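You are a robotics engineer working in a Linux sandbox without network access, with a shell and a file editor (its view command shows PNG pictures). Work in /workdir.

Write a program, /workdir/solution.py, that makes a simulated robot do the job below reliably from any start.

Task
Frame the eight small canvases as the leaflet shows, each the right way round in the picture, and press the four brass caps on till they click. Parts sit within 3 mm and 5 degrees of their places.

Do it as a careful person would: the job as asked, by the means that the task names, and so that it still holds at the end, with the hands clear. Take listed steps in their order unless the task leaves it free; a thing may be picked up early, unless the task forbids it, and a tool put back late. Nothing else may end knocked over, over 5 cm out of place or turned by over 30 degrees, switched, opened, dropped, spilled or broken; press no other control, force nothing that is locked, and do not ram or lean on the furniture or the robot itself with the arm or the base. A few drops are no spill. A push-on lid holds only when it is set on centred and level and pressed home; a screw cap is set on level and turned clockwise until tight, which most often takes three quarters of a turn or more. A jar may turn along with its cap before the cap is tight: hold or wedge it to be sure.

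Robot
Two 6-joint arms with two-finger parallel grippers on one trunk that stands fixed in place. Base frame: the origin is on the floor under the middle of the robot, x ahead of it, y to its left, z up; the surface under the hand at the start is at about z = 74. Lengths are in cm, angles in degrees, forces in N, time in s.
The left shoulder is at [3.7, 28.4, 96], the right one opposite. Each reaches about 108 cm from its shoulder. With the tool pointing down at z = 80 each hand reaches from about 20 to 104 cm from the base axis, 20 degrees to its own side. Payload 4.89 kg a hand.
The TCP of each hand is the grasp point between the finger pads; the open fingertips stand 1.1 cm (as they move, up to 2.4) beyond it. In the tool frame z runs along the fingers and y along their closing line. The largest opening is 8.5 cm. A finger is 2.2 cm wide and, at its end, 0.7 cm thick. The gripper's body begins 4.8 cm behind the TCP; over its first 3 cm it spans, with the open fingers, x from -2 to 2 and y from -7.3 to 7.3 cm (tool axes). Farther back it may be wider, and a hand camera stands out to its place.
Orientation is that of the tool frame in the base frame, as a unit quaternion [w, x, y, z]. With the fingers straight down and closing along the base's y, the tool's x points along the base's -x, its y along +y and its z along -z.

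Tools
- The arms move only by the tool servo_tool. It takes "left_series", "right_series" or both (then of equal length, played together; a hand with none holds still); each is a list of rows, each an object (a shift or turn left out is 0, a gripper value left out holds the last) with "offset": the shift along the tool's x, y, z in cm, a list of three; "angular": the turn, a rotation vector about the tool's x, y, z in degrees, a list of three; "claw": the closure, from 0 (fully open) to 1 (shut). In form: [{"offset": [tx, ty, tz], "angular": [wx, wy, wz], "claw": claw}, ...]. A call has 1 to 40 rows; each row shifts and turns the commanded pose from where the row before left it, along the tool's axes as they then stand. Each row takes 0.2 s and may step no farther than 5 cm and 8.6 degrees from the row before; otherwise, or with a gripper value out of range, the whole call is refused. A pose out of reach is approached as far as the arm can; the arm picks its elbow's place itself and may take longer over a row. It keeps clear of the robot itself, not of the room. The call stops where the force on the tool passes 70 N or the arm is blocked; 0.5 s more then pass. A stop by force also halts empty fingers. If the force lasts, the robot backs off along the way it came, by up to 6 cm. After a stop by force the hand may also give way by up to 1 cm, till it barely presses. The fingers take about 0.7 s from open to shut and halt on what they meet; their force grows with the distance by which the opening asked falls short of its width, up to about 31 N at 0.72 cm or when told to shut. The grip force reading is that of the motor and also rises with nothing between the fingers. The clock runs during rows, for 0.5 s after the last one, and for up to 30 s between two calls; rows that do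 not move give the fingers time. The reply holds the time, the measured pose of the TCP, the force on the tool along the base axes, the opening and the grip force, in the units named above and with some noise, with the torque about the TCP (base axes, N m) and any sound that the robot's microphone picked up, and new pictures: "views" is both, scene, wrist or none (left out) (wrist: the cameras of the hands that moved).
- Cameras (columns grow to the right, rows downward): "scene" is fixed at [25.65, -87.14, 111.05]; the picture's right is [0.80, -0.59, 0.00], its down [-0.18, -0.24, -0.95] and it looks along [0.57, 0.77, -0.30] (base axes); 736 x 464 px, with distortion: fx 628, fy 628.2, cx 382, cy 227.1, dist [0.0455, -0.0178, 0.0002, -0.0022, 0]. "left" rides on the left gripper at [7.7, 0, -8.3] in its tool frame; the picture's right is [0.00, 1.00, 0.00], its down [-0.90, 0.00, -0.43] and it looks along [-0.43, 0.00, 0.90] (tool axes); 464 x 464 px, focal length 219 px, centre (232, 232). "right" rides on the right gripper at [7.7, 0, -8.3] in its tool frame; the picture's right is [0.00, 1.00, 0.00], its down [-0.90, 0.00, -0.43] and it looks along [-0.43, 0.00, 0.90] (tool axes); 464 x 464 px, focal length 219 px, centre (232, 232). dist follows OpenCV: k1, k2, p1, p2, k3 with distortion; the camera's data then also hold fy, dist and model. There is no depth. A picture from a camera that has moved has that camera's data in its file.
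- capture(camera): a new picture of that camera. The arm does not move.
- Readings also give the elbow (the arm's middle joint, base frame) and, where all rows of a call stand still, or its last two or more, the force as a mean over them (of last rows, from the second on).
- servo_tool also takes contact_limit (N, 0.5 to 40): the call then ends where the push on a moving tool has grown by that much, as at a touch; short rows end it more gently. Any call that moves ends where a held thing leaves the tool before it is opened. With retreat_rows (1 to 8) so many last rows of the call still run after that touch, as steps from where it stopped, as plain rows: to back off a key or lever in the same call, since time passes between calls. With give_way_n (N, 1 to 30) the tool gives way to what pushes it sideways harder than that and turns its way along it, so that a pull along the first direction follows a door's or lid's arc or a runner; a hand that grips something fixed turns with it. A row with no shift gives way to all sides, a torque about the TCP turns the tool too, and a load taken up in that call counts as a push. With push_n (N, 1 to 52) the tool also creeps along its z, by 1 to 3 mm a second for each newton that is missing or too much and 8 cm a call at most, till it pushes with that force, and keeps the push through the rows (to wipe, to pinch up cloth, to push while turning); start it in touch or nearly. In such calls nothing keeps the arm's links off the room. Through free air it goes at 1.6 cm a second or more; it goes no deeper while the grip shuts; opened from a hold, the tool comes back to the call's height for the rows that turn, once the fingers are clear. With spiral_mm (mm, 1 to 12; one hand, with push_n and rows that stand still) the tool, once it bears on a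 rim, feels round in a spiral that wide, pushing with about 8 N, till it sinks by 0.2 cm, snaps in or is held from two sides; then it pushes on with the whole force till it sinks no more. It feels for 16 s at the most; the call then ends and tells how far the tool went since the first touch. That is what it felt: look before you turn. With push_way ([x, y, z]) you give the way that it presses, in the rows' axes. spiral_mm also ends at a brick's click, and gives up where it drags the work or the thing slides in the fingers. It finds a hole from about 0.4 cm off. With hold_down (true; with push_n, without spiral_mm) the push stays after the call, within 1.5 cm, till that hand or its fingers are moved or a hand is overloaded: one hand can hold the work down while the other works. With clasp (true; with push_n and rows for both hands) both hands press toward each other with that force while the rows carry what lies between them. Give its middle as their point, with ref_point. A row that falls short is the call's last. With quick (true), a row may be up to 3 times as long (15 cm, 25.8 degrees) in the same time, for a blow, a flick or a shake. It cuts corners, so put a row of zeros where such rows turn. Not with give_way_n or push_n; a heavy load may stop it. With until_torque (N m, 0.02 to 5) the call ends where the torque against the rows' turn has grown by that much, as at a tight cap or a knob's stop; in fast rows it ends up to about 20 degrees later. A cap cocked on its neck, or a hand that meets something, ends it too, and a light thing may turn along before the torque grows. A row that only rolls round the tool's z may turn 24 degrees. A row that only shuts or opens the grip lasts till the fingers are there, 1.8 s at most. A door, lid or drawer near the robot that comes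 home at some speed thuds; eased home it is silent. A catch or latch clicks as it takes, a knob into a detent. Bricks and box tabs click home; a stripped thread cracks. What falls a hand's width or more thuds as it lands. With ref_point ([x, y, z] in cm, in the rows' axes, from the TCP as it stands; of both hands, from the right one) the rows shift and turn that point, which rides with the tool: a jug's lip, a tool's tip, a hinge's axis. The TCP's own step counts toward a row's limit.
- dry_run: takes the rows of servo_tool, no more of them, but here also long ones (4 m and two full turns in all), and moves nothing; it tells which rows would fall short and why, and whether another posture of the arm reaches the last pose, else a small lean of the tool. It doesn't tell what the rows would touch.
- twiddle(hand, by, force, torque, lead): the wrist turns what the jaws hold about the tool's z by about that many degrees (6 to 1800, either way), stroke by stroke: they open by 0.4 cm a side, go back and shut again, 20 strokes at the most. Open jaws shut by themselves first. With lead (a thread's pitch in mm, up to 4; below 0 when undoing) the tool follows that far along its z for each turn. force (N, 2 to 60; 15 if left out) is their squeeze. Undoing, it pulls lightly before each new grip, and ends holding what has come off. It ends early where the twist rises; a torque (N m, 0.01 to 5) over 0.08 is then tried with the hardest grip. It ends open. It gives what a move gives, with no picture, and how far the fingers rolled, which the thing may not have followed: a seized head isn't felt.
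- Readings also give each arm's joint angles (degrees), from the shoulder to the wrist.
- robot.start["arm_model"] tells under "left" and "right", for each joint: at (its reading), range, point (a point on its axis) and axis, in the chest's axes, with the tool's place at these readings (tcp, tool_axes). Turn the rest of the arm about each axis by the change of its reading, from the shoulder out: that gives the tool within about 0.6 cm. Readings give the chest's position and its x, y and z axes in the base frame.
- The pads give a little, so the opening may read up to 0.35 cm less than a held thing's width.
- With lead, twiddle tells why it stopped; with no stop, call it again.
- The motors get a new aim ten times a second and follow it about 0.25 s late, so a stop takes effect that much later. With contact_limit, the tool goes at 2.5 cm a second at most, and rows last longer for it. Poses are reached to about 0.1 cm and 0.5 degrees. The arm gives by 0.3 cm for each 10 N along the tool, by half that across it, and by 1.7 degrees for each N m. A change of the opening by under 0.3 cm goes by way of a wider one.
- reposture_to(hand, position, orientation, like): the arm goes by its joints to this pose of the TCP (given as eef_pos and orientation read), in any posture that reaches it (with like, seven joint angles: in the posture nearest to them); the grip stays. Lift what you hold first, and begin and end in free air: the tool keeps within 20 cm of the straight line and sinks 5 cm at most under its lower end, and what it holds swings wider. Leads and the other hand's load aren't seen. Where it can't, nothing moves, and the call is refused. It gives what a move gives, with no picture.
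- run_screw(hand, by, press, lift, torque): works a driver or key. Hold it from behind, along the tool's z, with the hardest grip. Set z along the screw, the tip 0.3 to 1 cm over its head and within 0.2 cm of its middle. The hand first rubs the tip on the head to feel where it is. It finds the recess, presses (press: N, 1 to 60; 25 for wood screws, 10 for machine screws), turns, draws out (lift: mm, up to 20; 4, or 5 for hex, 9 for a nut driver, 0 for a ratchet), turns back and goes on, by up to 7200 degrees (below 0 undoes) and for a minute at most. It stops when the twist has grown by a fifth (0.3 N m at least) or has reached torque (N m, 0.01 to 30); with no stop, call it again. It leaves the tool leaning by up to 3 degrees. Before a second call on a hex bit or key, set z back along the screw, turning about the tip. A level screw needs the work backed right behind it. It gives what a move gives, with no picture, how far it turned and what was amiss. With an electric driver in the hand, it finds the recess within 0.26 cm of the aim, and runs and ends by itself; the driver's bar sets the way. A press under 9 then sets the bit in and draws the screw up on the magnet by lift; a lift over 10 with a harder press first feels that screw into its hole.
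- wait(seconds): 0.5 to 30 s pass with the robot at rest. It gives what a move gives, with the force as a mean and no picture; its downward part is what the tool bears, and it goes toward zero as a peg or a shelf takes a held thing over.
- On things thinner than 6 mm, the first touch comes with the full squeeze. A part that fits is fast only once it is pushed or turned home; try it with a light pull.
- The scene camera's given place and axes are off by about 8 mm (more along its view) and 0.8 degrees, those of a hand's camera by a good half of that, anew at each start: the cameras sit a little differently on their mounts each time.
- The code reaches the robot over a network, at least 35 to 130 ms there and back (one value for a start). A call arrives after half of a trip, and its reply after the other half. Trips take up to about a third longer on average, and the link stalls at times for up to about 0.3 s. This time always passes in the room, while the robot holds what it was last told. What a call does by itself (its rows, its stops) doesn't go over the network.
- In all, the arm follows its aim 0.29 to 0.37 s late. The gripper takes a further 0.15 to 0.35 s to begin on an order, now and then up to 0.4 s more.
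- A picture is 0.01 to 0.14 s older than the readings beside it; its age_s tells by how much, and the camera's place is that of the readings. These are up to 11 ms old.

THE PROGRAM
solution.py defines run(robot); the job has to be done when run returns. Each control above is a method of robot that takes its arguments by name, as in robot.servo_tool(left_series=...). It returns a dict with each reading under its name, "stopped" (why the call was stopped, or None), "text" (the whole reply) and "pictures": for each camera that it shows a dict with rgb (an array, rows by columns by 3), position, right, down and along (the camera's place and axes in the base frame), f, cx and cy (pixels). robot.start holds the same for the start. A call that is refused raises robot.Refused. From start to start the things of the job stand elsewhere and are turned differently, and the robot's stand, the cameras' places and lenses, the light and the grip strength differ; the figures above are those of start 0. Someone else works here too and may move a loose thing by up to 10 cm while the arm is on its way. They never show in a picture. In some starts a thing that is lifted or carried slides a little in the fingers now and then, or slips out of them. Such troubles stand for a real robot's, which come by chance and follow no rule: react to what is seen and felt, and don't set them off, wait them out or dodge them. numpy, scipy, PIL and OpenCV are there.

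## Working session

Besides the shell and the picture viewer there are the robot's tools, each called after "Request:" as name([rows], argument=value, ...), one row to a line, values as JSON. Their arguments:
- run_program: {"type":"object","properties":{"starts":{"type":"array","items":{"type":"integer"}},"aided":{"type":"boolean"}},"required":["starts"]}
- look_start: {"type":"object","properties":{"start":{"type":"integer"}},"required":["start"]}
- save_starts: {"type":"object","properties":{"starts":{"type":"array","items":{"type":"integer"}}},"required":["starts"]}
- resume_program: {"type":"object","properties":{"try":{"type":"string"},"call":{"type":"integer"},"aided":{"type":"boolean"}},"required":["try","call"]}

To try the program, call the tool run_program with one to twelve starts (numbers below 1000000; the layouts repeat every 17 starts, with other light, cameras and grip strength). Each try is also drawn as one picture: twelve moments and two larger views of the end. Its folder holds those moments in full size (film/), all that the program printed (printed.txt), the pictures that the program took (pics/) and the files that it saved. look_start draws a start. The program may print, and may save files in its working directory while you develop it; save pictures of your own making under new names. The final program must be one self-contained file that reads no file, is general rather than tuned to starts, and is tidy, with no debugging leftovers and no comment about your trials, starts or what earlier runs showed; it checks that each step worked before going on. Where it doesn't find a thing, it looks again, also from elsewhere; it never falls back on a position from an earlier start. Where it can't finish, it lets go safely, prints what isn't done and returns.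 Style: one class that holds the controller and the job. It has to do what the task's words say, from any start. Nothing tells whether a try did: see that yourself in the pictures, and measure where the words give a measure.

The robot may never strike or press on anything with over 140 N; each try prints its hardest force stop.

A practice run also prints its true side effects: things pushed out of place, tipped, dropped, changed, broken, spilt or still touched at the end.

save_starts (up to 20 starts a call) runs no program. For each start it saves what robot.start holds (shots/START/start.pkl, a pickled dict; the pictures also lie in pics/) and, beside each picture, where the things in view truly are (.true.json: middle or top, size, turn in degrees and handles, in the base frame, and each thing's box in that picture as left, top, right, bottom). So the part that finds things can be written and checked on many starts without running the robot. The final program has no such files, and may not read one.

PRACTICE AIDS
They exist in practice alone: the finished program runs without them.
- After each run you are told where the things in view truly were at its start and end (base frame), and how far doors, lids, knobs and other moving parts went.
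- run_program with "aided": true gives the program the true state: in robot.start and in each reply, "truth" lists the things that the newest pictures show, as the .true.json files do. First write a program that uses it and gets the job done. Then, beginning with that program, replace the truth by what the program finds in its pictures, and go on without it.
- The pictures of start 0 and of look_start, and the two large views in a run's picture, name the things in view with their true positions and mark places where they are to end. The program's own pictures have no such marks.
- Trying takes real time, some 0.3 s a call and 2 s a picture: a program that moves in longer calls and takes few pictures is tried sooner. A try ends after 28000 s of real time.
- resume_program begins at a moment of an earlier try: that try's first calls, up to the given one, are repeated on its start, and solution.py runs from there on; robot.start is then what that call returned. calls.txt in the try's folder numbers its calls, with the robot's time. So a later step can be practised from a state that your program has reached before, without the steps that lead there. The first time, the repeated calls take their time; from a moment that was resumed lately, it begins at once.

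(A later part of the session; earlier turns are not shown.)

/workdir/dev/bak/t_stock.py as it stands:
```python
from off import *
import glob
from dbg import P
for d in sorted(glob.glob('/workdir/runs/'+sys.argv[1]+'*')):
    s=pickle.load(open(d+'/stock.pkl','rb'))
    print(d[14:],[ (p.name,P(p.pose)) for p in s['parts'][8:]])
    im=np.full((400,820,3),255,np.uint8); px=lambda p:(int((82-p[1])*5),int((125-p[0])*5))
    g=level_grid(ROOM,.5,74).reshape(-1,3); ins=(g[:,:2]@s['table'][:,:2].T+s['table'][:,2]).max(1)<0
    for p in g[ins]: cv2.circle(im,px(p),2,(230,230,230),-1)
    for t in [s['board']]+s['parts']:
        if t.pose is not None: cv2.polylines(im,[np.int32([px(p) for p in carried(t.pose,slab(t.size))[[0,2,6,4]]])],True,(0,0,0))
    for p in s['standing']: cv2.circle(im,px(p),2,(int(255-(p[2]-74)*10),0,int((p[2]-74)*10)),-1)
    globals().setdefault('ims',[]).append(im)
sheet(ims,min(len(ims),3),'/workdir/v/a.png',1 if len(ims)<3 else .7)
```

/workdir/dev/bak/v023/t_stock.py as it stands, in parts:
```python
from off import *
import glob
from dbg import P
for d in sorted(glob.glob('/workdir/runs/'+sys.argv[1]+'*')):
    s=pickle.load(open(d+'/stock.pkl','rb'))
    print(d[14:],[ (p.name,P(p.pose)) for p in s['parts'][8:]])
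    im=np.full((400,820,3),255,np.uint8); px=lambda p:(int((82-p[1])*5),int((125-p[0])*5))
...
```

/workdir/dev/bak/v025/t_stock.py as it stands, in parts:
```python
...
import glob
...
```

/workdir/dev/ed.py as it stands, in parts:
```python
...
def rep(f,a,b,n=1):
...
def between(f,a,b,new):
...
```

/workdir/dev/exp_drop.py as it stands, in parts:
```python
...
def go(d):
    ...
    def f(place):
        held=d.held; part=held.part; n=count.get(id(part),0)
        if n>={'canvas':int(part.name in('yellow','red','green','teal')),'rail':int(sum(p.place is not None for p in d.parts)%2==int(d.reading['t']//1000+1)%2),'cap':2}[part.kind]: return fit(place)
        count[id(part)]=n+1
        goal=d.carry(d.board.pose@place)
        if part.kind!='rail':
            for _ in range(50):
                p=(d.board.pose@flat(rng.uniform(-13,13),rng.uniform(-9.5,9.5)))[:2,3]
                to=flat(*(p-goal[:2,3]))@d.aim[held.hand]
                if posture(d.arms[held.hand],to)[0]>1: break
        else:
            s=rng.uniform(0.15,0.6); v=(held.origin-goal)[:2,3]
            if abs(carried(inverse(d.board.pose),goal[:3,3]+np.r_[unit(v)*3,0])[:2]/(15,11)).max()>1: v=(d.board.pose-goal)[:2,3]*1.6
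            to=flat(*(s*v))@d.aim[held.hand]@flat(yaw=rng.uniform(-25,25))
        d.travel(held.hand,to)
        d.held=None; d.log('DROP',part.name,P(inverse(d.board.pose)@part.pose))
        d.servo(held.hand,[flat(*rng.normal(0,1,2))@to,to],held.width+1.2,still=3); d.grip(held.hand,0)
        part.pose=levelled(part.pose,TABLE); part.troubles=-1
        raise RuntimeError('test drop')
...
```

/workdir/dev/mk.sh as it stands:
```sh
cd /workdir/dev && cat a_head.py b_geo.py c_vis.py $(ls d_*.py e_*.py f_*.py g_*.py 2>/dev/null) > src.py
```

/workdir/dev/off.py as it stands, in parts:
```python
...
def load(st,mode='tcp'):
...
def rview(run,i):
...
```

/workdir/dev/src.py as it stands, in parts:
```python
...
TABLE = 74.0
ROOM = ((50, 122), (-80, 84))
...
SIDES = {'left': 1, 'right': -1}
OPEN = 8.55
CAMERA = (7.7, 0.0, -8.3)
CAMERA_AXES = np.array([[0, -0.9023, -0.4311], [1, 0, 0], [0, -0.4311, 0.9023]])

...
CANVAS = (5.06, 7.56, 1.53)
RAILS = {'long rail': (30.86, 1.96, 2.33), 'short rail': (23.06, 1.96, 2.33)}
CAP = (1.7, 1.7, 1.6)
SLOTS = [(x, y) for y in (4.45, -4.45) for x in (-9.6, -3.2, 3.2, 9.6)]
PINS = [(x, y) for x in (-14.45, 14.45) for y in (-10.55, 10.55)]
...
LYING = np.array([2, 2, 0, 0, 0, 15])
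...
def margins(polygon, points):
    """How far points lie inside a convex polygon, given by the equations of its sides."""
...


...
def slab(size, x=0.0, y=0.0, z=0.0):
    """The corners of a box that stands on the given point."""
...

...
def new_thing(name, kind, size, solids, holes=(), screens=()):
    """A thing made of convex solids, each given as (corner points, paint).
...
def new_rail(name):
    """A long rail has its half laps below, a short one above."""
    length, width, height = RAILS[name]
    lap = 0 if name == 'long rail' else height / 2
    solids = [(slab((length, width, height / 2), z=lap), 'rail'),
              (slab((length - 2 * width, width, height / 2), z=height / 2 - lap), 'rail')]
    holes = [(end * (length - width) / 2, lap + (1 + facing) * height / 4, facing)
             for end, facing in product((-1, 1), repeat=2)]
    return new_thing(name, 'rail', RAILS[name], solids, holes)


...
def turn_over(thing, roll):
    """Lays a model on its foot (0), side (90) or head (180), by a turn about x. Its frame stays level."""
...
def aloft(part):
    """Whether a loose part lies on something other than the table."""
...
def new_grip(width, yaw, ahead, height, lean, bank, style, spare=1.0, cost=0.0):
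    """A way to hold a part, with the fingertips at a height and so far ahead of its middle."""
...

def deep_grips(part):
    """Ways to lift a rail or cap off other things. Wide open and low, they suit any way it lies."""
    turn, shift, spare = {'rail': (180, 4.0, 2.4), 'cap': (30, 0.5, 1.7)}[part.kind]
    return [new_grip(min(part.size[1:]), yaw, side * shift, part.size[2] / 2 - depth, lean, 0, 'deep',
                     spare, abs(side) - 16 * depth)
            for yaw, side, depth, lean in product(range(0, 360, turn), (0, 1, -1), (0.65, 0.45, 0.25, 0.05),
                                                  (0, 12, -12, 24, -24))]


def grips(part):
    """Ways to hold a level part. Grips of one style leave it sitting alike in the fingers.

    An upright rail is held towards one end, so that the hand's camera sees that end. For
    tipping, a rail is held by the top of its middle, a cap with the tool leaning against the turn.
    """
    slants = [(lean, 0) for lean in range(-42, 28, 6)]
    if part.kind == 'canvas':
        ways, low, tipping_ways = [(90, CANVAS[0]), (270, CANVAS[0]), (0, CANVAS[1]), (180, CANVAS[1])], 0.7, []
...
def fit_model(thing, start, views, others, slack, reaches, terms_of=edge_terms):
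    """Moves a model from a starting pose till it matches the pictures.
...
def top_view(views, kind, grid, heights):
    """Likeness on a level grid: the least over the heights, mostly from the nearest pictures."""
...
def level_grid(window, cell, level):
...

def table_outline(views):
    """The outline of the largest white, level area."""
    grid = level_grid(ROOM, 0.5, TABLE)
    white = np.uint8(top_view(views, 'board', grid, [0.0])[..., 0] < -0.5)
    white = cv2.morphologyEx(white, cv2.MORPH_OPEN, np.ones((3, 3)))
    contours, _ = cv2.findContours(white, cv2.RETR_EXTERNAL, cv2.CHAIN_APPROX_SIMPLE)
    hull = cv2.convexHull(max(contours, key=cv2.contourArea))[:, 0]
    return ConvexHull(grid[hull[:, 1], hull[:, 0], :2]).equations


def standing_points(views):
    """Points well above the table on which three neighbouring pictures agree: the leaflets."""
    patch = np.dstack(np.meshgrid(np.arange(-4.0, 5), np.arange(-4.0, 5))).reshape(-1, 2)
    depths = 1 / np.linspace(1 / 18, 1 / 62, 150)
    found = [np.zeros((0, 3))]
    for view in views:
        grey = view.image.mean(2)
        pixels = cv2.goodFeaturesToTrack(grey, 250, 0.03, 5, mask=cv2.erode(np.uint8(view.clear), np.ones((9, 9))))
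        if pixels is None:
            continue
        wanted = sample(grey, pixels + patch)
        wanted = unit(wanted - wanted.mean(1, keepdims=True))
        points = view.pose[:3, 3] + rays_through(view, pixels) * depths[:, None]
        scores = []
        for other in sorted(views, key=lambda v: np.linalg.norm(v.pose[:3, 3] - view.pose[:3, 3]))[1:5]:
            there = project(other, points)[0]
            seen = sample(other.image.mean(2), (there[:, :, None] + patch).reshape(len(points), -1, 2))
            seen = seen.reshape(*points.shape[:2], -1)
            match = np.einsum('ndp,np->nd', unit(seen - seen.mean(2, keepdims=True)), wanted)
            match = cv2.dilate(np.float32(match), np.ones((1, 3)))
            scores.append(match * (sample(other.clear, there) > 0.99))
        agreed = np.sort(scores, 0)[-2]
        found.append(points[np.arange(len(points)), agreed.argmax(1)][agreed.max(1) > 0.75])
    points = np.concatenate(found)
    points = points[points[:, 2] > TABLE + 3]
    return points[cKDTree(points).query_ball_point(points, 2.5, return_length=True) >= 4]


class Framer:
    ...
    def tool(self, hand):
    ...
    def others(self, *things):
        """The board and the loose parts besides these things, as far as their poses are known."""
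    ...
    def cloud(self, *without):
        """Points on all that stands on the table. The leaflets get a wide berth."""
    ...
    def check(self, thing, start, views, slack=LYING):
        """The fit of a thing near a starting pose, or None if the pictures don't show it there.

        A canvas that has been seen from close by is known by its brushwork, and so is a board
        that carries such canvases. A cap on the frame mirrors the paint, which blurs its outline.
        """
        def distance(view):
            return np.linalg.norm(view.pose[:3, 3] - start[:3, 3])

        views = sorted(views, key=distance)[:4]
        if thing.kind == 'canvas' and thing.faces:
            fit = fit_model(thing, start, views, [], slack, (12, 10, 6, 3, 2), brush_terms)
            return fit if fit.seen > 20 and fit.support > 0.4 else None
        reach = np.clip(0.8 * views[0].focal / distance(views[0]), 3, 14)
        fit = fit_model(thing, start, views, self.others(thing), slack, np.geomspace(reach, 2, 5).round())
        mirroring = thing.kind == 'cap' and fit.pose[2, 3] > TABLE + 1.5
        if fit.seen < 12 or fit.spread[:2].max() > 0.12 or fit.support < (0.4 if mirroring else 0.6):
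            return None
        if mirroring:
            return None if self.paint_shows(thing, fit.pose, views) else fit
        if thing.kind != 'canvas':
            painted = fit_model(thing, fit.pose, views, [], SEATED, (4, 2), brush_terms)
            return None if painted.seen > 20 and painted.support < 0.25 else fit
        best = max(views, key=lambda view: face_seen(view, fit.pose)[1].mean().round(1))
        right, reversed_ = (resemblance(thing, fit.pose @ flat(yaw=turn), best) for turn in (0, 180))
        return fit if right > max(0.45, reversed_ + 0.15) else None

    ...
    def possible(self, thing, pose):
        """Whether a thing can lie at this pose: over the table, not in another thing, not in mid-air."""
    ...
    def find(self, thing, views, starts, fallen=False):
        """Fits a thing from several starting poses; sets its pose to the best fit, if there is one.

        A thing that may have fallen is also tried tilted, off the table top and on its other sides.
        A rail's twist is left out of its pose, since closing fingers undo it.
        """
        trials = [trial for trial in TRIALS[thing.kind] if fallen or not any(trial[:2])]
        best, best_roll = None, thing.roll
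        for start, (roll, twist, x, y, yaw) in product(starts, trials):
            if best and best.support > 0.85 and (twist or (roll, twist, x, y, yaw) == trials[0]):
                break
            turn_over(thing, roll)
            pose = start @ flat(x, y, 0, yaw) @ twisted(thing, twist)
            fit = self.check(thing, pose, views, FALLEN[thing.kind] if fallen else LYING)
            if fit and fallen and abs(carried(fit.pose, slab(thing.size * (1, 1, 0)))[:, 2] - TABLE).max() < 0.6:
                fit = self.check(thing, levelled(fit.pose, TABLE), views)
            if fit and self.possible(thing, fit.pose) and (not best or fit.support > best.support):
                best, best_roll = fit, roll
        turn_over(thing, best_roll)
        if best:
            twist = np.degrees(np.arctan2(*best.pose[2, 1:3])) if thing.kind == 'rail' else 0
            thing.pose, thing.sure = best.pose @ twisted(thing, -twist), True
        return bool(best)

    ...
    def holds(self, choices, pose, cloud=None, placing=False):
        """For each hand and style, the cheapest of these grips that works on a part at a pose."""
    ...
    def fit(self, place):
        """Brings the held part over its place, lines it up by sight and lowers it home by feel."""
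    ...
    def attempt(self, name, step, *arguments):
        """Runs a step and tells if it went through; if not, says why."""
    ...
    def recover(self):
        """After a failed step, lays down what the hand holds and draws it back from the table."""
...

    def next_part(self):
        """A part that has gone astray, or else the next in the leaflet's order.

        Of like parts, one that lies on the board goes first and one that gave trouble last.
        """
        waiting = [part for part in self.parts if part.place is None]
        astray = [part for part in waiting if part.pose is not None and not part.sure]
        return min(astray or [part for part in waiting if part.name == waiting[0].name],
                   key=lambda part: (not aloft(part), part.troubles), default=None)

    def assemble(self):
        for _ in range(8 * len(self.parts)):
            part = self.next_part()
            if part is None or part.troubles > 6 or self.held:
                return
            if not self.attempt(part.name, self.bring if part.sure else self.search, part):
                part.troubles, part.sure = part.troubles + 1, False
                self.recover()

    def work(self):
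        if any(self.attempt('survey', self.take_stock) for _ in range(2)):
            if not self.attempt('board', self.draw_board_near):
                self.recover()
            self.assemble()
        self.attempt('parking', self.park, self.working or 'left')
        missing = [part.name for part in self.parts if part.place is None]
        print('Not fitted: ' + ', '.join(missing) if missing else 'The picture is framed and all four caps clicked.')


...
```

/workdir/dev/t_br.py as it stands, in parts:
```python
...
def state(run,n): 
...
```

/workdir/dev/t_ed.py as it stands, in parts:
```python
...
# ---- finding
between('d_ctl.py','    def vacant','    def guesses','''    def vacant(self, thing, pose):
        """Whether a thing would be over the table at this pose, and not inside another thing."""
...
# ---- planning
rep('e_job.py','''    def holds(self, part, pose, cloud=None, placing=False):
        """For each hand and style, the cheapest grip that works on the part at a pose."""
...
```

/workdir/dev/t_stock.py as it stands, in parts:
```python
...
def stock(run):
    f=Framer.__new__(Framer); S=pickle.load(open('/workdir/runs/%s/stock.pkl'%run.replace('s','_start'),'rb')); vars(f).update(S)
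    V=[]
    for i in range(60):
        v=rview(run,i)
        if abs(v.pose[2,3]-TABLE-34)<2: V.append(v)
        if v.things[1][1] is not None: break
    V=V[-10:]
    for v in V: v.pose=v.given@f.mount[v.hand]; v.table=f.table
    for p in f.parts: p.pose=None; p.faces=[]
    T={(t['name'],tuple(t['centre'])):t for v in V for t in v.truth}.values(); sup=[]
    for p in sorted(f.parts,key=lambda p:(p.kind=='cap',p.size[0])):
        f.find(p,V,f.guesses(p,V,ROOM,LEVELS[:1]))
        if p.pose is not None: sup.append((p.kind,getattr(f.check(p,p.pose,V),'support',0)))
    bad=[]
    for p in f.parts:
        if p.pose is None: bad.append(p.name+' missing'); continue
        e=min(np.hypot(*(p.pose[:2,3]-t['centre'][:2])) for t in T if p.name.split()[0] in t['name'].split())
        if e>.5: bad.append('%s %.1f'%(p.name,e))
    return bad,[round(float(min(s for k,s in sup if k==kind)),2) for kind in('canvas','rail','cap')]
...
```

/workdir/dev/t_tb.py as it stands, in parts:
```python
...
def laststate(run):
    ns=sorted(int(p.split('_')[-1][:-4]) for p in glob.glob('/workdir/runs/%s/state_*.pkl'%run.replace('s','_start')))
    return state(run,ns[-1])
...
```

View /workdir/v/a.png

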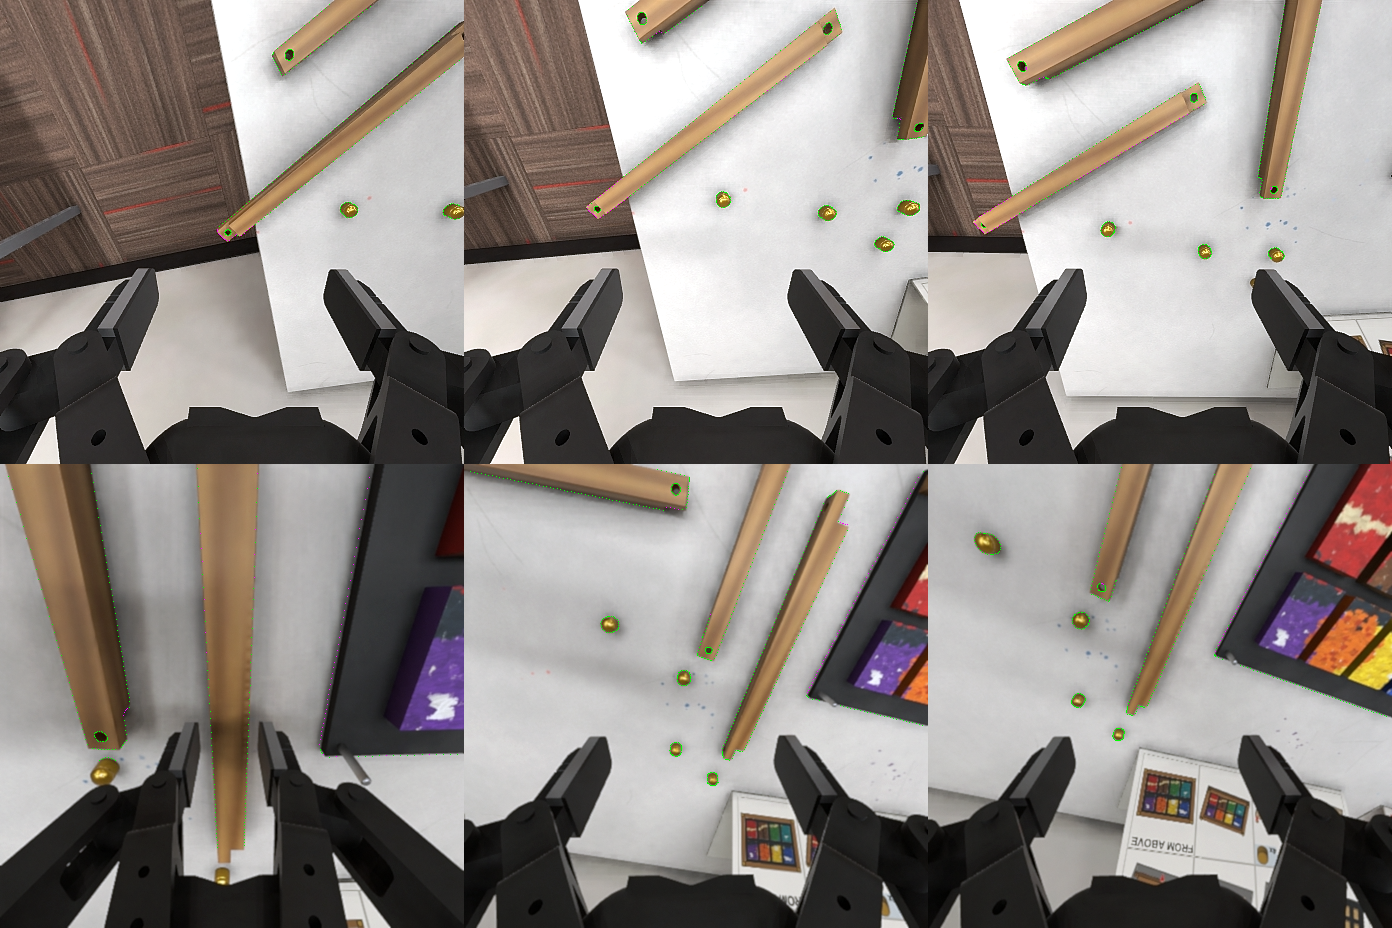

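```bash
cd /workdir/dev; cat > t_x.py <<'E'
from t_br import *
import src
def rail(name,L):
    length, width, height = RAILS[name]
    lap = 0 if name == 'long rail' else height / 2
    solids = [(slab((length, width, height / 2), z=lap), 'rail'),(slab((length - 2 * L, width, height / 2), z=height / 2 - lap), 'rail')]
    holes = [(end * (length - width) / 2, lap + (1 + facing) * height / 4, facing) for end, facing in product((-1, 1), repeat=2)]
    return new_thing(name, 'rail', RAILS[name], solids, holes)
for run,ids,n in (('031s43',(99,100,101),273),('031s43',(97,),273),('031s43',(90,91,92),260)):
    f=state(run,n); V=[rview(run,i) for i in ids]
    p=[q for q in f.parts if q.roll][0]; out=[]
    for L in (1.96,2.02,2.08,2.14,2.2,2.26,2.32,2.4):
        m=rail(p.name,L); turn_over(m,90); r=fit_model(m,p.pose,V,f.others(p),LYING,(7,5,4,3,2)); out.append('%.2f'%r.support)
    print(out)
for run in ('028s43','028s44','028s46','028s45','028s42'):
  f=state(run,min(int(p.split('_')[-1][:-4]) for p in glob.glob('/workdir/runs/%s/state_*.pkl'%run.replace('s','_start')) if not p.endswith('_0.pkl')))
  for name in RAILS:
    S=np.zeros(8); k=0
    for p in [q for q in f.parts if q.name==name]:
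        V=sorted([rview(run,i) for i in range(10)],key=lambda v:np.linalg.norm((v.given-p.pose)[:2,3]))[:4]
        for v in V: v.pose=v.given@f.mount[v.hand]; v.table=f.table
        S+=[fit_model(rail(name,L),p.pose,V,f.others(p),LYING,(3,2)).support for L in (1.96,2.02,2.08,2.14,2.2,2.26,2.32,2.4)]
    print(run,name,S/2)
ims=[]
for run in ('028s43','028s44','028s46','028s45','028s42','028s40','027s32','027s35'):
    V=[rview(run,i) for i in range(10)]; f=pickle.load(open('/workdir/runs/%s/stock.pkl'%run.replace('s','_start'),'rb'))
    for v in V: v.pose=v.given@f['mount'][v.hand]
    grid=level_grid(ROOM,0.5,TABLE); t=top_view(V,'board',grid,[0.0])[...,0]
    im=np.dstack([np.uint8(np.clip((1-t)*120,0,255))]*3); m=margins(f['table'],grid.reshape(-1,3)).reshape(t.shape); im[abs(m)<.35]=(0,0,255); ims.append(cv2.resize(im[::-1,::-1],None,fx=1.5,fy=1.5))
cv2.imwrite('/workdir/v/a.png',np.vstack([np.hstack(ims[i:i+2]) for i in range(0,8,2)]))
E
python t_x.py
```

```text
['0.74', '1.00', '1.00', '1.00', '0.74', '0.74', '0.72', '0.72']
['0.73', '1.00', '1.00', '1.00', '0.73', '0.73', '0.47', '0.46']
['0.98', '0.98', '0.98', '0.94', '0.80', '0.75', '0.74', '0.73']
028s43 long rail [0.973 0.972 0.972 0.968 0.918 0.903 0.909 0.906]
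028s43 short rail [0.978 0.978 0.978 0.978 0.966 0.944 0.94  0.944]
028s44 long rail [0.984 0.982 0.982 0.981 0.961 0.934 0.933 0.916]
028s44 short rail [0.965 0.963 0.963 0.964 0.941 0.939 0.919 0.902]
028s46 long rail [1.    0.999 0.999 0.992 0.963 0.962 0.933 0.929]
028s46 short rail [0.976 0.976 0.976 0.976 0.947 0.939 0.937 0.941]
028s45 long rail [0.966 0.966 0.966 0.965 0.928 0.918 0.917 0.91 ]
028s45 short rail [0.972 0.971 0.972 0.972 0.964 0.953 0.926 0.922]
028s42 long rail [0.99  0.989 0.987 0.987 0.961 0.961 0.961 0.947]
028s42 short rail [0.994 0.994 1.    0.998 0.973 0.948 0.938 0.932]
```

View /workdir/v/a.png

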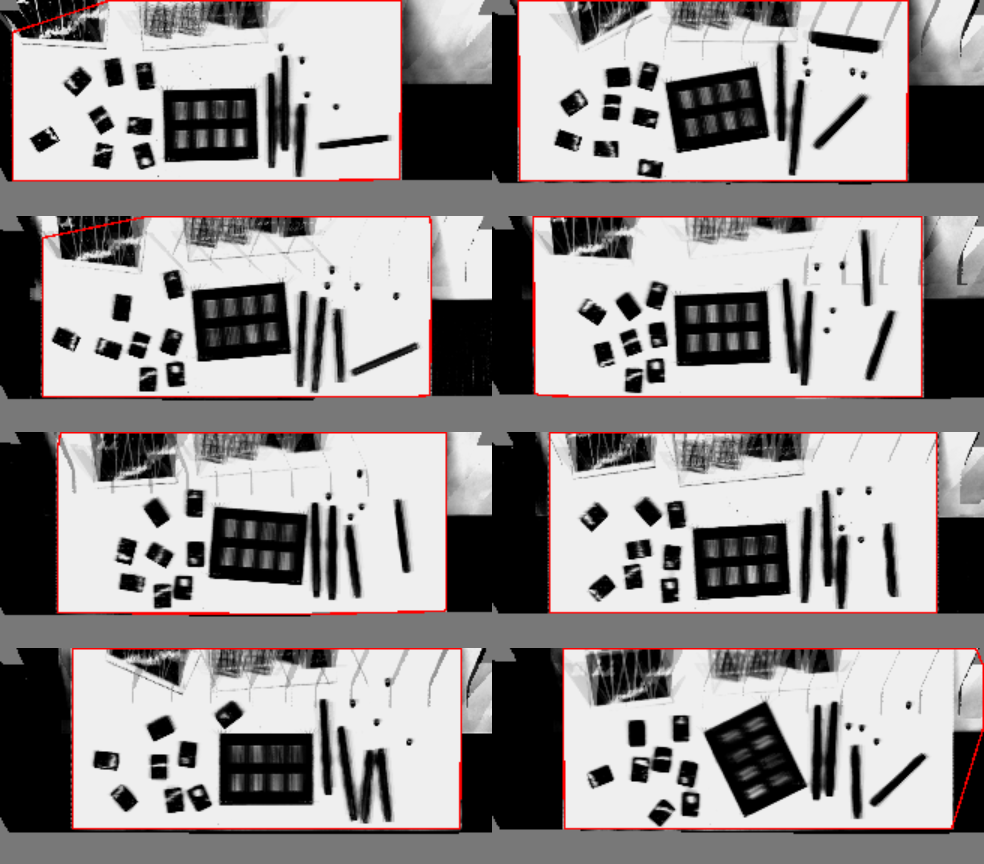

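```bash
cd /workdir/dev; python - <<'E'
from ed import *
between('c_vis.py','def table_outline(views):','def standing_points','''def table_outline(views):
    """The sides of the largest white, level area, taken from its near half: its back merges with the wall."""
    grid = level_grid(ROOM, 0.5, TABLE)
    white = np.uint8(top_view(views, 'board', grid, [0.0])[..., 0] < -0.5)
    white = cv2.morphologyEx(white, cv2.MORPH_OPEN, np.ones((3, 3)))
    contours, _ = cv2.findContours(white, cv2.RETR_EXTERNAL, cv2.CHAIN_APPROX_NONE)
    columns, rows = max(contours, key=cv2.contourArea)[:, 0].T
    points = np.float32(grid[rows, columns, :2][rows < len(grid) / 2])
    sides = ConvexHull(cv2.boxPoints(cv2.minAreaRect(points))).equations
    sides[sides[:, 0].argmax()] = (1, 0, -ROOM[0][1])
    return sides


''')
rep('b_geo.py','slab((length - 2 * width, width, height / 2), z=height / 2 - lap)','slab((length - 2 * LAP, width, height / 2), z=height / 2 - lap)')
rep('a_head.py','CAP = (1.7, 1.7, 1.6)\n','LAP = 2.06\nCAP = (1.7, 1.7, 1.6)\n')
between('b_geo.py','def deep_grips(part):','def grips(part):','''def deep_grips(part):
    """Ways to lift a rail or cap off other things. Central, low and wide open, they suit any way it lies."""
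    turn, shift, spare = {'rail': (180, 4.0, 2.4), 'cap': (30, 0.5, 1.7)}[part.kind]
    ways = product((1, 0.5), (0.65, 0.45, 0.25, 0.05), (0, 1, -1, 1.8, -1.8), (0, 12, -12, 24, -24),
                   range(0, 360, turn))
    return [new_grip(min(part.size[1:]), yaw, side * shift, part.size[2] / 2 - depth, lean, 0, 'deep',
                     share * spare, abs(side) ** 3 - 16 * depth - 20 * share)
            for share, depth, side, lean, yaw in ways]


''')
rep('d_ctl.py','if fit.seen < 12 or fit.spread[:2].max() > 0.12 or fit.support <','if fit.seen < 12 or fit.support <')
rep('d_ctl.py','''            if fit and self.possible(thing, fit.pose) and (not best or fit.support > best.support):
''','''            if (fit and fit.spread[:2].max() < 0.12 and self.possible(thing, fit.pose)
                    and (not best or fit.support > best.support)):
''')
between('e_job.py','    def next_part(self):','    def work(self):','''    def next_part(self):
        """A part that has gone astray, or else the next in the leaflet's order, unless it is given up.

        Of like parts, one that lies on the board goes first and one that gave trouble last.
        """
        waiting = [part for part in self.parts if part.place is None]
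        hopeful = [part for part in waiting if part.troubles < PATIENCE]
        astray = [part for part in hopeful if part.pose is not None and not part.sure]
        return min(astray or [part for part in hopeful if part.name == waiting[0].name],
                   key=lambda part: (not aloft(part), part.troubles), default=None)

    def assemble(self):
        for _ in range(PATIENCE * len(self.parts)):
            part = self.next_part()
            if part is None or self.held:
                return
            if not part.sure:
                if not self.attempt(part.name, self.search, part):
                    part.troubles, part.pose = part.troubles + PATIENCE / 2, None
                    self.recover()
            elif not self.attempt(part.name, self.bring, part):
                part.troubles, part.sure = part.troubles + 1, False
                self.recover()

''')
rep('a_head.py',"OPEN = 8.55\n","OPEN = 8.55\nPATIENCE = 8\n")
E
sh mk.sh; grep -n 'def table_outline\|def standing_points\|def deep_grips\|def grips\|def work' src.py; awk 'length>120' src.py
cat > t_x.py <<'E'
from t_tb import *
f=laststate('031s49'); p=[q for q in f.parts if aloft(q) and q.place is None][0]; t=time.time()
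for k,(c,g) in f.holds(deep_grips(p),p.pose,f.cloud(p)).items(): print(k,c,g.opening,g.tool[:3,3],g.tool[:3,2],time.time()-t)
for d in sorted(glob.glob('/workdir/runs/02[78]_start*')+glob.glob('/workdir/runs/031_start*')):
    run=d.split('/')[-1].replace('_start','s')
    V=[rview(run,i) for i in range(10)]; f=pickle.load(open(d+'/stock.pkl','rb'))
    for v in V: v.pose=v.given@f['mount'][v.hand]
    s=table_outline(V); s=s[np.argsort(np.arctan2(s[:,1]+.1*s[:,0]*0,s[:,0]).round(1)%6.2)]
    print(run,' '.join('%.1f/%.1f'%(-e[2],(np.degrees(np.arctan2(e[1],e[0]))+45)%90-45) for e in s))
E
python t_x.py
```

```text
418:def deep_grips(part):
428:def grips(part):
738:def table_outline(views):
751:def standing_points(views):
1742:    def work(self):
('right', 'deep') -9.961770880369878 4.360000000000001 [7.2   0.    2.949] [ 0.  0. -1.] 0.9207620620727539
027s32 122.0/0.0 59.5/0.0 -61.5/0.0 69.5/0.0
027s33 122.0/0.0 69.5/0.0 -61.5/0.0 59.5/0.0
027s34 122.0/0.0 65.0/0.0 -61.0/0.0 64.5/0.0
027s35 122.0/0.0 59.5/0.0 -61.5/0.0 69.5/0.0
027s36 122.0/0.0 64.5/0.0 -61.5/0.0 64.5/0.0
027s37 122.0/0.0 79.5/0.0 -61.5/0.0 50.0/0.0
027s38 122.0/0.0 69.5/0.0 -61.5/0.0 59.5/0.0
027s39 122.0/0.0 64.5/0.0 -61.0/0.0 64.5/0.0
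027s40 122.0/0.0 64.5/0.0 -61.5/0.0 64.5/0.0
027s41 122.0/0.0 74.5/0.0 -61.5/0.0 54.5/0.0
028s40 122.0/0.0 64.5/0.0 -61.5/0.0 64.5/0.0
028s42 122.0/0.0 64.5/0.0 -61.0/0.0 65.0/0.0
028s43 122.0/0.0 79.5/0.0 -61.5/0.0 49.5/0.0
028s44 122.0/0.0 74.5/0.0 -61.5/0.0 54.5/0.0
028s45 122.0/0.0 69.5/0.0 -61.5/0.0 59.5/0.0
028s46 122.0/0.0 69.5/0.0 -61.5/0.0 59.5/0.0
031s43 122.0/0.0 79.5/0.0 -61.5/0.0 50.0/0.0
031s46 122.0/0.0 69.5/0.0 -61.5/0.0 59.5/0.0
031s49 122.0/0.0 59.5/0.0 -61.5/0.0 69.5/0.0
031s57 122.0/0.0 64.5/0.0 -61.0/0.0 64.5/0.0
```

```bash
cd /workdir/dev; python - <<'E'
s=open('exp_drop.py').read()
import re
a=s.index("if n>={"); b=s.index("\n",a)
s=s[:a]+"if n>={'canvas':0,'rail':1,'cap':0}[part.kind]: return fit(place)"+s[b:]
s=s.replace("        p=nxt()\n","        p=nxt()\n        if (p and p.kind=='cap' and p.sure) or time.time()-d.t0>2500 or (p and p.troubles>3): return None\n").replace("import src\n","import src,time\n")
s=s.replace("s=rng.uniform(0.15,0.6)","s=rng.uniform(0.1,0.9)")
open('exp.py','w').write(s)
E
python -c "import dbg,exp"; python t_stock.py 028s40 028s43 027s35 031s46 2>&1 | tail -5
```

```text
028s40 ['cap 9.7'] [0.87, 0.99, 1.0]
028s43 ['cap 8.2'] [0.85, 0.95, 1.0]
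027s35 ['cap 16.0'] [0.81, 0.91, 1.0]
031s46 ['cap 13.3'] [0.74, 0.96, 1.0]
```

Request:
run_program(starts=[43,49,50,53,54,56], aided=true)

```text
start 43: the program ran to its end; ended at 894 s after 417 calls; force stops 0; side effects: none; picture: runs/032_start43/film.png
truly, at the start (base frame, cm): backing board middle [79.8, 13.5, 76.2], turned -88.0 degrees; blue mini canvas middle [93.8, 57.6, 74.8], turned 46.0 degrees; yellow mini canvas middle [69.6, 35.6, 74.8], turned -73.0 degrees; orange mini canvas middle [96.9, 45.7, 74.8], turned 100.0 degrees; purple mini canvas middle [79.4, 37.2, 74.8], turned -5.0 degrees; teal mini canvas middle [95.5, 35.3, 74.8], turned -82.0 degrees; green mini canvas middle [75.0, 68.4, 74.8], turned 31.0 degrees; brown mini canvas middle [69.8, 49.3, 74.8], turned 78.0 degrees; red mini canvas middle [81.3, 49.9, 74.8], turned -59.0 degrees; long frame rail middle [81.1, -6.8, 75.2], turned 1.0 degrees; long frame rail middle [86.9, -11.2, 75.2], turned 0.0 degrees; short frame rail middle [74.7, -16.3, 75.2], turned -3.0 degrees; short frame rail middle [74.2, -34.1, 75.2], turned -83.0 degrees; corner cap middle [89.8, -18.7, 74.8], turned -64.0 degrees; corner cap middle [85.8, -28.3, 74.8], turned 14.0 degrees; corner cap middle [105.3, -9.9, 74.8], turned -158.0 degrees
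truly, at the end (base frame, cm): backing board middle [76.0, 12.9, 76.2], turned -88.0 degrees; blue mini canvas middle [80.1, 22.7, 75.9], turned -88.0 degrees; yellow mini canvas middle [80.3, 16.2, 75.9], turned -88.0 degrees; orange mini canvas middle [80.5, 9.8, 75.9], turned -88.0 degrees; purple mini canvas middle [80.7, 3.5, 75.9], turned -88.0 degrees; teal mini canvas middle [71.1, 22.4, 75.9], turned -88.0 degrees; green mini canvas middle [71.5, 15.9, 75.9], turned -88.0 degrees; brown mini canvas middle [71.6, 9.6, 75.9], turned -88.0 degrees; red mini canvas middle [71.9, 3.1, 75.9], turned -88.0 degrees; long frame rail middle [65.4, 12.6, 76.3], turned 92.0 degrees; long frame rail middle [86.6, 13.4, 76.3], turned 92.0 degrees; short frame rail middle [76.5, -1.6, 76.3], turned 2.0 degrees; short frame rail middle [75.4, 27.4, 76.3], turned 2.0 degrees; corner cap middle [89.8, -18.7, 74.8], turned -64.0 degrees; corner cap middle [85.8, -28.3, 74.8], turned 14.0 degrees; corner cap middle [105.3, -9.9, 74.8], turned -158.0 degrees
long rail: test drop
long rail: test drop
short rail: test drop
short rail: test drop
Not fitted: cap, cap, cap, cap

start 49: the program ran to its end; ended at 946 s after 450 calls; force stops 0; side effects: none; picture: runs/032_start49/film.png
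truly, at the start (base frame, cm): backing board middle [81.0, -5.0, 76.2], turned -90.0 degrees; blue mini canvas middle [83.8, 48.2, 74.8], turned 173.0 degrees; yellow mini canvas middle [71.6, 17.1, 74.8], turned 116.0 degrees; orange mini canvas middle [94.4, 30.2, 74.8], turned -154.0 degrees; purple mini canvas middle [85.8, 21.2, 74.8], turned 84.0 degrees; teal mini canvas middle [98.9, 7.5, 74.8], turned 37.0 degrees; green mini canvas middle [71.6, 42.3, 74.8], turned 131.0 degrees; brown mini canvas middle [70.9, 25.6, 74.8], turned 98.0 degrees; red mini canvas middle [81.8, 30.7, 74.8], turned -90.0 degrees; long frame rail middle [88.2, -24.8, 75.2], turned 3.0 degrees; long frame rail middle [79.5, -32.0, 75.2], turned 8.0 degrees; short frame rail middle [75.1, -38.7, 75.2], turned -5.0 degrees; short frame rail middle [75.7, -44.4, 75.2], turned 6.0 degrees; corner cap middle [96.5, -41.7, 74.8], turned 29.0 degrees; corner cap middle [90.0, -52.6, 74.8], turned 142.0 degrees; corner cap middle [102.7, -33.8, 74.8], turned 122.0 degrees
truly, at the end (base frame, cm): backing board middle [76.9, -5.5, 76.2], turned -90.0 degrees; blue mini canvas middle [81.3, 4.2, 75.9], turned -90.0 degrees; yellow mini canvas middle [81.4, -2.3, 75.9], turned -90.0 degrees; orange mini canvas middle [81.3, -8.7, 75.9], turned -90.0 degrees; purple mini canvas middle [81.3, -15.1, 75.9], turned -90.0 degrees; teal mini canvas middle [72.5, 4.1, 75.9], turned -90.0 degrees; green mini canvas middle [72.5, -2.3, 75.9], turned -90.0 degrees; brown mini canvas middle [72.5, -8.7, 75.9], turned -90.0 degrees; red mini canvas middle [72.4, -15.0, 75.9], turned -90.0 degrees; long frame rail middle [87.5, -5.5, 76.3], turned 90.0 degrees; long frame rail middle [66.3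, -5.4, 76.3], turned -90.0 degrees; short frame rail middle [77.0, 9.1, 76.3], turned 0.0 degrees; short frame rail middle [76.8, -20.0, 76.3], turned 0.0 degrees; corner cap middle [96.5, -41.7, 74.8], turned 29.0 degrees; corner cap middle [90.0, -52.6, 74.8], turned 142.0 degrees; corner cap middle [102.7, -33.8, 74.8], turned 122.0 degrees
long rail: test drop
long rail: test drop
short rail: test drop
short rail: test drop
Not fitted: cap, cap, cap, cap

start 50: the program ran to its end; ended at 1056 s after 485 calls; force stops 0; side effects: none; picture: runs/032_start50/film.png
truly, at the start (base frame, cm): backing board middle [80.5, 1.7, 76.2], turned -168.0 degrees; blue mini canvas middle [96.3, 50.3, 74.8], turned 57.0 degrees; yellow mini canvas middle [66.3, 23.0, 74.8], turned -4.0 degrees; orange mini canvas middle [96.2, 37.1, 74.8], turned 101.0 degrees; purple mini canvas middle [76.7, 25.9, 74.8], turned 64.0 degrees; teal mini canvas middle [92.8, 26.4, 74.8], turned -155.0 degrees; green mini canvas middle [81.0, 45.2, 74.8], turned 70.0 degrees; brown mini canvas middle [70.2, 41.7, 74.8], turned -61.0 degrees; red mini canvas middle [82.0, 34.9, 74.8], turned -85.0 degrees; long frame rail middle [83.9, -18.2, 75.2], turned -179.0 degrees; long frame rail middle [82.0, -22.5, 75.2], turned -1.0 degrees; short frame rail middle [76.6, -27.0, 75.2], turned 2.0 degrees; short frame rail middle [81.6, -45.5, 75.2], turned -54.0 degrees; corner cap middle [96.2, -30.5, 74.8], turned -97.0 degrees; corner cap middle [94.3, -46.2, 74.8], turned -66.0 degrees; corner cap middle [101.3, -26.1, 74.8], turned -119.0 degrees
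truly, at the end (base frame, cm): backing board middle [78.9, -1.4, 76.2], turned -179.0 degrees; blue mini canvas middle [88.5, -5.7, 75.9], turned -179.0 degrees; yellow mini canvas middle [82.1, -5.7, 75.9], turned -179.0 degrees; orange mini canvas middle [75.8, -5.9, 75.9], turned -180.0 degrees; purple mini canvas middle [69.4, -5.9, 75.9], turned -179.0 degrees; teal mini canvas middle [88.4, 3.2, 75.9], turned -180.0 degrees; green mini canvas middle [82.0, 3.2, 75.9], turned -179.0 degrees; brown mini canvas middle [75.7, 3.0, 75.9], turned -179.0 degrees; red mini canvas middle [69.3, 3.0, 75.9], turned -180.0 degrees; long frame rail middle [79.1, -11.9, 76.3], turned -180.0 degrees; long frame rail middle [78.8, 9.2, 76.3], turned 1.0 degrees; short frame rail middle [93.4, -1.2, 76.3], turned -89.0 degrees; short frame rail middle [64.4, -1.5, 76.3], turned 90.0 degrees; corner cap middle [96.2, -30.5, 74.8], turned -97.0 degrees; corner cap middle [94.3, -46.2, 74.8], turned -66.0 degrees; corner cap middle [101.3, -26.1, 74.8], turned -119.0 degrees
yellow: it slipped out of the fingers
long rail: test drop
long rail: test drop
short rail: test drop
short rail: it slipped out of the fingers
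short rail: test drop
Not fitted: cap, cap, cap, cap

start 53: the program ran to its end; ended at 936 s after 421 calls; force stops 0; side effects: none; picture: runs/032_start53/film.png
truly, at the start (base frame, cm): backing board middle [78.6, 3.0, 76.2], turned -13.0 degrees; blue mini canvas middle [79.0, 45.0, 74.8], turned 116.0 degrees; yellow mini canvas middle [70.3, 26.3, 74.8], turned 106.0 degrees; orange mini canvas middle [95.3, 36.6, 74.8], turned -178.0 degrees; purple mini canvas middle [81.2, 24.8, 74.8], turned 75.0 degrees; teal mini canvas middle [95.9, 24.2, 74.8], turned -116.0 degrees; green mini canvas middle [68.8, 52.3, 74.8], turned 28.0 degrees; brown mini canvas middle [68.4, 38.0, 74.8], turned -48.0 degrees; red mini canvas middle [86.0, 33.7, 74.8], turned -82.0 degrees; long frame rail middle [80.2, -16.8, 75.2], turned -9.0 degrees; long frame rail middle [79.5, -25.8, 75.2], turned -10.0 degrees; short frame rail middle [75.0, -33.5, 75.2], turned 0.0 degrees; short frame rail middle [72.3, -49.6, 75.2], turned -48.0 degrees; corner cap middle [86.6, -42.0, 74.8], turned -160.0 degrees; corner cap middle [84.1, -48.5, 74.8], turned 70.0 degrees; corner cap middle [92.3, -40.2, 74.8], turned 115.0 degrees
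truly, at the end (base frame, cm): backing board middle [78.7, 3.0, 76.2], turned -13.0 degrees; blue mini canvas middle [70.4, 9.6, 75.9], turned -13.0 degrees; yellow mini canvas middle [76.7, 8.1, 75.9], turned -13.0 degrees; orange mini canvas middle [82.9, 6.6, 75.9], turned -13.0 degrees; purple mini canvas middle [89.1, 5.0, 75.9], turned -13.0 degrees; teal mini canvas middle [68.3, 0.9, 75.9], turned -13.0 degrees; green mini canvas middle [74.6, -0.6, 75.9], turned -13.0 degrees; brown mini canvas middle [80.8, -2.2, 75.9], turned -13.0 degrees; red mini canvas middle [87.0, -3.6, 75.9], turned -13.0 degrees; long frame rail middle [81.1, 13.3, 76.3], turned -13.0 degrees; long frame rail middle [76.3, -7.4, 76.3], turned -13.0 degrees; short frame rail middle [92.8, -0.4, 76.3], turned 77.0 degrees; short frame rail middle [64.6, 6.3, 76.3], turned 77.0 degrees; corner cap middle [86.6, -42.0, 74.8], turned -160.0 degrees; corner cap middle [84.1, -48.5, 74.8], turned 70.0 degrees; corner cap middle [92.3, -40.2, 74.8], turned 115.0 degrees
teal: it slipped out of the fingers
long rail: test drop
long rail: test drop
short rail: it slipped out of the fingers
short rail: test drop
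Not fitted: cap, cap, cap, cap

start 54: the program ran to its end; ended at 874 s after 387 calls; force stops 0; side effects: none; picture: runs/032_start54/film.png
truly, at the start (base frame, cm): backing board middle [83.0, 14.6, 76.2], turned -92.0 degrees; blue mini canvas middle [91.6, 60.9, 74.8], turned -75.0 degrees; yellow mini canvas middle [65.0, 41.3, 74.8], turned -155.0 degrees; orange mini canvas middle [91.6, 49.3, 74.8], turned -60.0 degrees; purple mini canvas middle [77.1, 37.4, 74.8], turned 88.0 degrees; teal mini canvas middle [95.3, 38.9, 74.8], turned 116.0 degrees; green mini canvas middle [71.5, 66.1, 74.8], turned -36.0 degrees; brown mini canvas middle [68.9, 54.1, 74.8], turned 85.0 degrees; red mini canvas middle [79.9, 44.5, 74.8], turned -85.0 degrees; long frame rail middle [86.6, -6.8, 75.2], turned 3.0 degrees; long frame rail middle [79.6, -14.3, 75.2], turned -1.0 degrees; short frame rail middle [76.5, -18.5, 75.2], turned 1.0 degrees; short frame rail middle [73.4, -25.9, 75.2], turned 3.0 degrees; corner cap middle [92.7, -19.2, 74.8], turned -88.0 degrees; corner cap middle [90.8, -24.0, 74.8], turned -109.0 degrees; corner cap middle [105.9, -19.3, 74.8], turned -104.0 degrees
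truly, at the end (base frame, cm): backing board middle [75.9, 12.3, 76.2], turned -87.0 degrees; blue mini canvas middle [80.0, 22.2, 75.9], turned -87.0 degrees; yellow mini canvas middle [80.3, 15.7, 75.9], turned -88.0 degrees; orange mini canvas middle [80.5, 9.3, 75.9], turned -87.0 degrees; purple mini canvas middle [80.9, 2.9, 75.9], turned -88.0 degrees; teal mini canvas middle [71.1, 21.8, 75.9], turned -87.0 degrees; green mini canvas middle [71.4, 15.3, 75.9], turned -87.0 degrees; brown mini canvas middle [71.6, 8.9, 75.9], turned -88.0 degrees; red mini canvas middle [71.9, 2.6, 75.9], turned -87.0 degrees; long frame rail middle [65.3, 11.8, 76.3], turned 93.0 degrees; long frame rail middle [86.5, 12.8, 76.3], turned 92.0 degrees; short frame rail middle [76.5, -2.2, 76.3], turned 2.0 degrees; short frame rail middle [75.2, 26.8, 76.3], turned 3.0 degrees; corner cap middle [92.7, -19.2, 74.8], turned -88.0 degrees; corner cap middle [90.8, -24.0, 74.8], turned -109.0 degrees; corner cap middle [105.9, -19.3, 74.8], turned -104.0 degrees
long rail: test drop
long rail: test drop
long rail: it slipped out of the fingers
short rail: test drop
short rail: test drop
Not fitted: cap, cap, cap, cap

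start 56: the program ran to its end; ended at 927 s after 413 calls; force stops 0; side effects: none; picture: runs/032_start56/film.png
truly, at the start (base frame, cm): backing board middle [84.5, -4.5, 76.2], turned -17.0 degrees; blue mini canvas middle [80.1, 51.5, 74.8], turned 46.0 degrees; yellow mini canvas middle [65.3, 21.8, 74.8], turned -99.0 degrees; orange mini canvas middle [90.8, 44.1, 74.8], turned 65.0 degrees; purple mini canvas middle [75.4, 18.0, 74.8], turned -92.0 degrees; teal mini canvas middle [99.0, 17.0, 74.8], turned -116.0 degrees; green mini canvas middle [68.4, 49.7, 74.8], turned 87.0 degrees; brown mini canvas middle [68.3, 31.8, 74.8], turned 73.0 degrees; red mini canvas middle [88.1, 25.5, 74.8], turned 17.0 degrees; long frame rail middle [84.6, -52.6, 75.2], turned -174.0 degrees; long frame rail middle [83.9, -26.7, 75.2], turned -5.0 degrees; short frame rail middle [81.7, -33.7, 75.2], turned -6.0 degrees; short frame rail middle [76.1, -43.6, 75.2], turned -1.0 degrees; corner cap middle [96.1, -38.9, 74.8], turned -122.0 degrees; corner cap middle [97.4, -34.6, 74.8], turned -68.0 degrees; corner cap middle [104.8, -32.7, 74.8], turned 104.0 degrees
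truly, at the end (base frame, cm): backing board middle [79.5, -10.0, 76.2], turned -4.0 degrees; blue mini canvas middle [70.3, -5.0, 75.9], turned -4.0 degrees; yellow mini canvas middle [76.7, -5.4, 75.9], turned -4.0 degrees; orange mini canvas middle [83.1, -5.8, 75.9], turned -4.0 degrees; purple mini canvas middle [89.4, -6.3, 75.9], turned -4.0 degrees; teal mini canvas middle [69.6, -13.9, 75.9], turned -4.0 degrees; green mini canvas middle [76.1, -14.3, 75.9], turned -4.0 degrees; brown mini canvas middle [82.5, -14.8, 75.9], turned -4.0 degrees; red mini canvas middle [88.7, -15.1, 75.9], turned -4.0 degrees; long frame rail middle [78.8, -20.6, 76.3], turned 176.0 degrees; long frame rail middle [80.2, 0.5, 76.3], turned -4.0 degrees; short frame rail middle [94.0, -11.0, 76.3], turned 86.0 degrees; short frame rail middle [65.0, -9.2, 76.3], turned 86.0 degrees; corner cap middle [96.1, -38.9, 74.8], turned -122.0 degrees; corner cap middle [97.4, -34.6, 74.8], turned -68.0 degrees; corner cap middle [104.8, -32.7, 74.8], turned 104.0 degrees
long rail: test drop
long rail: test drop
short rail: test drop
short rail: test drop
Not fitted: cap, cap, cap, cap
```

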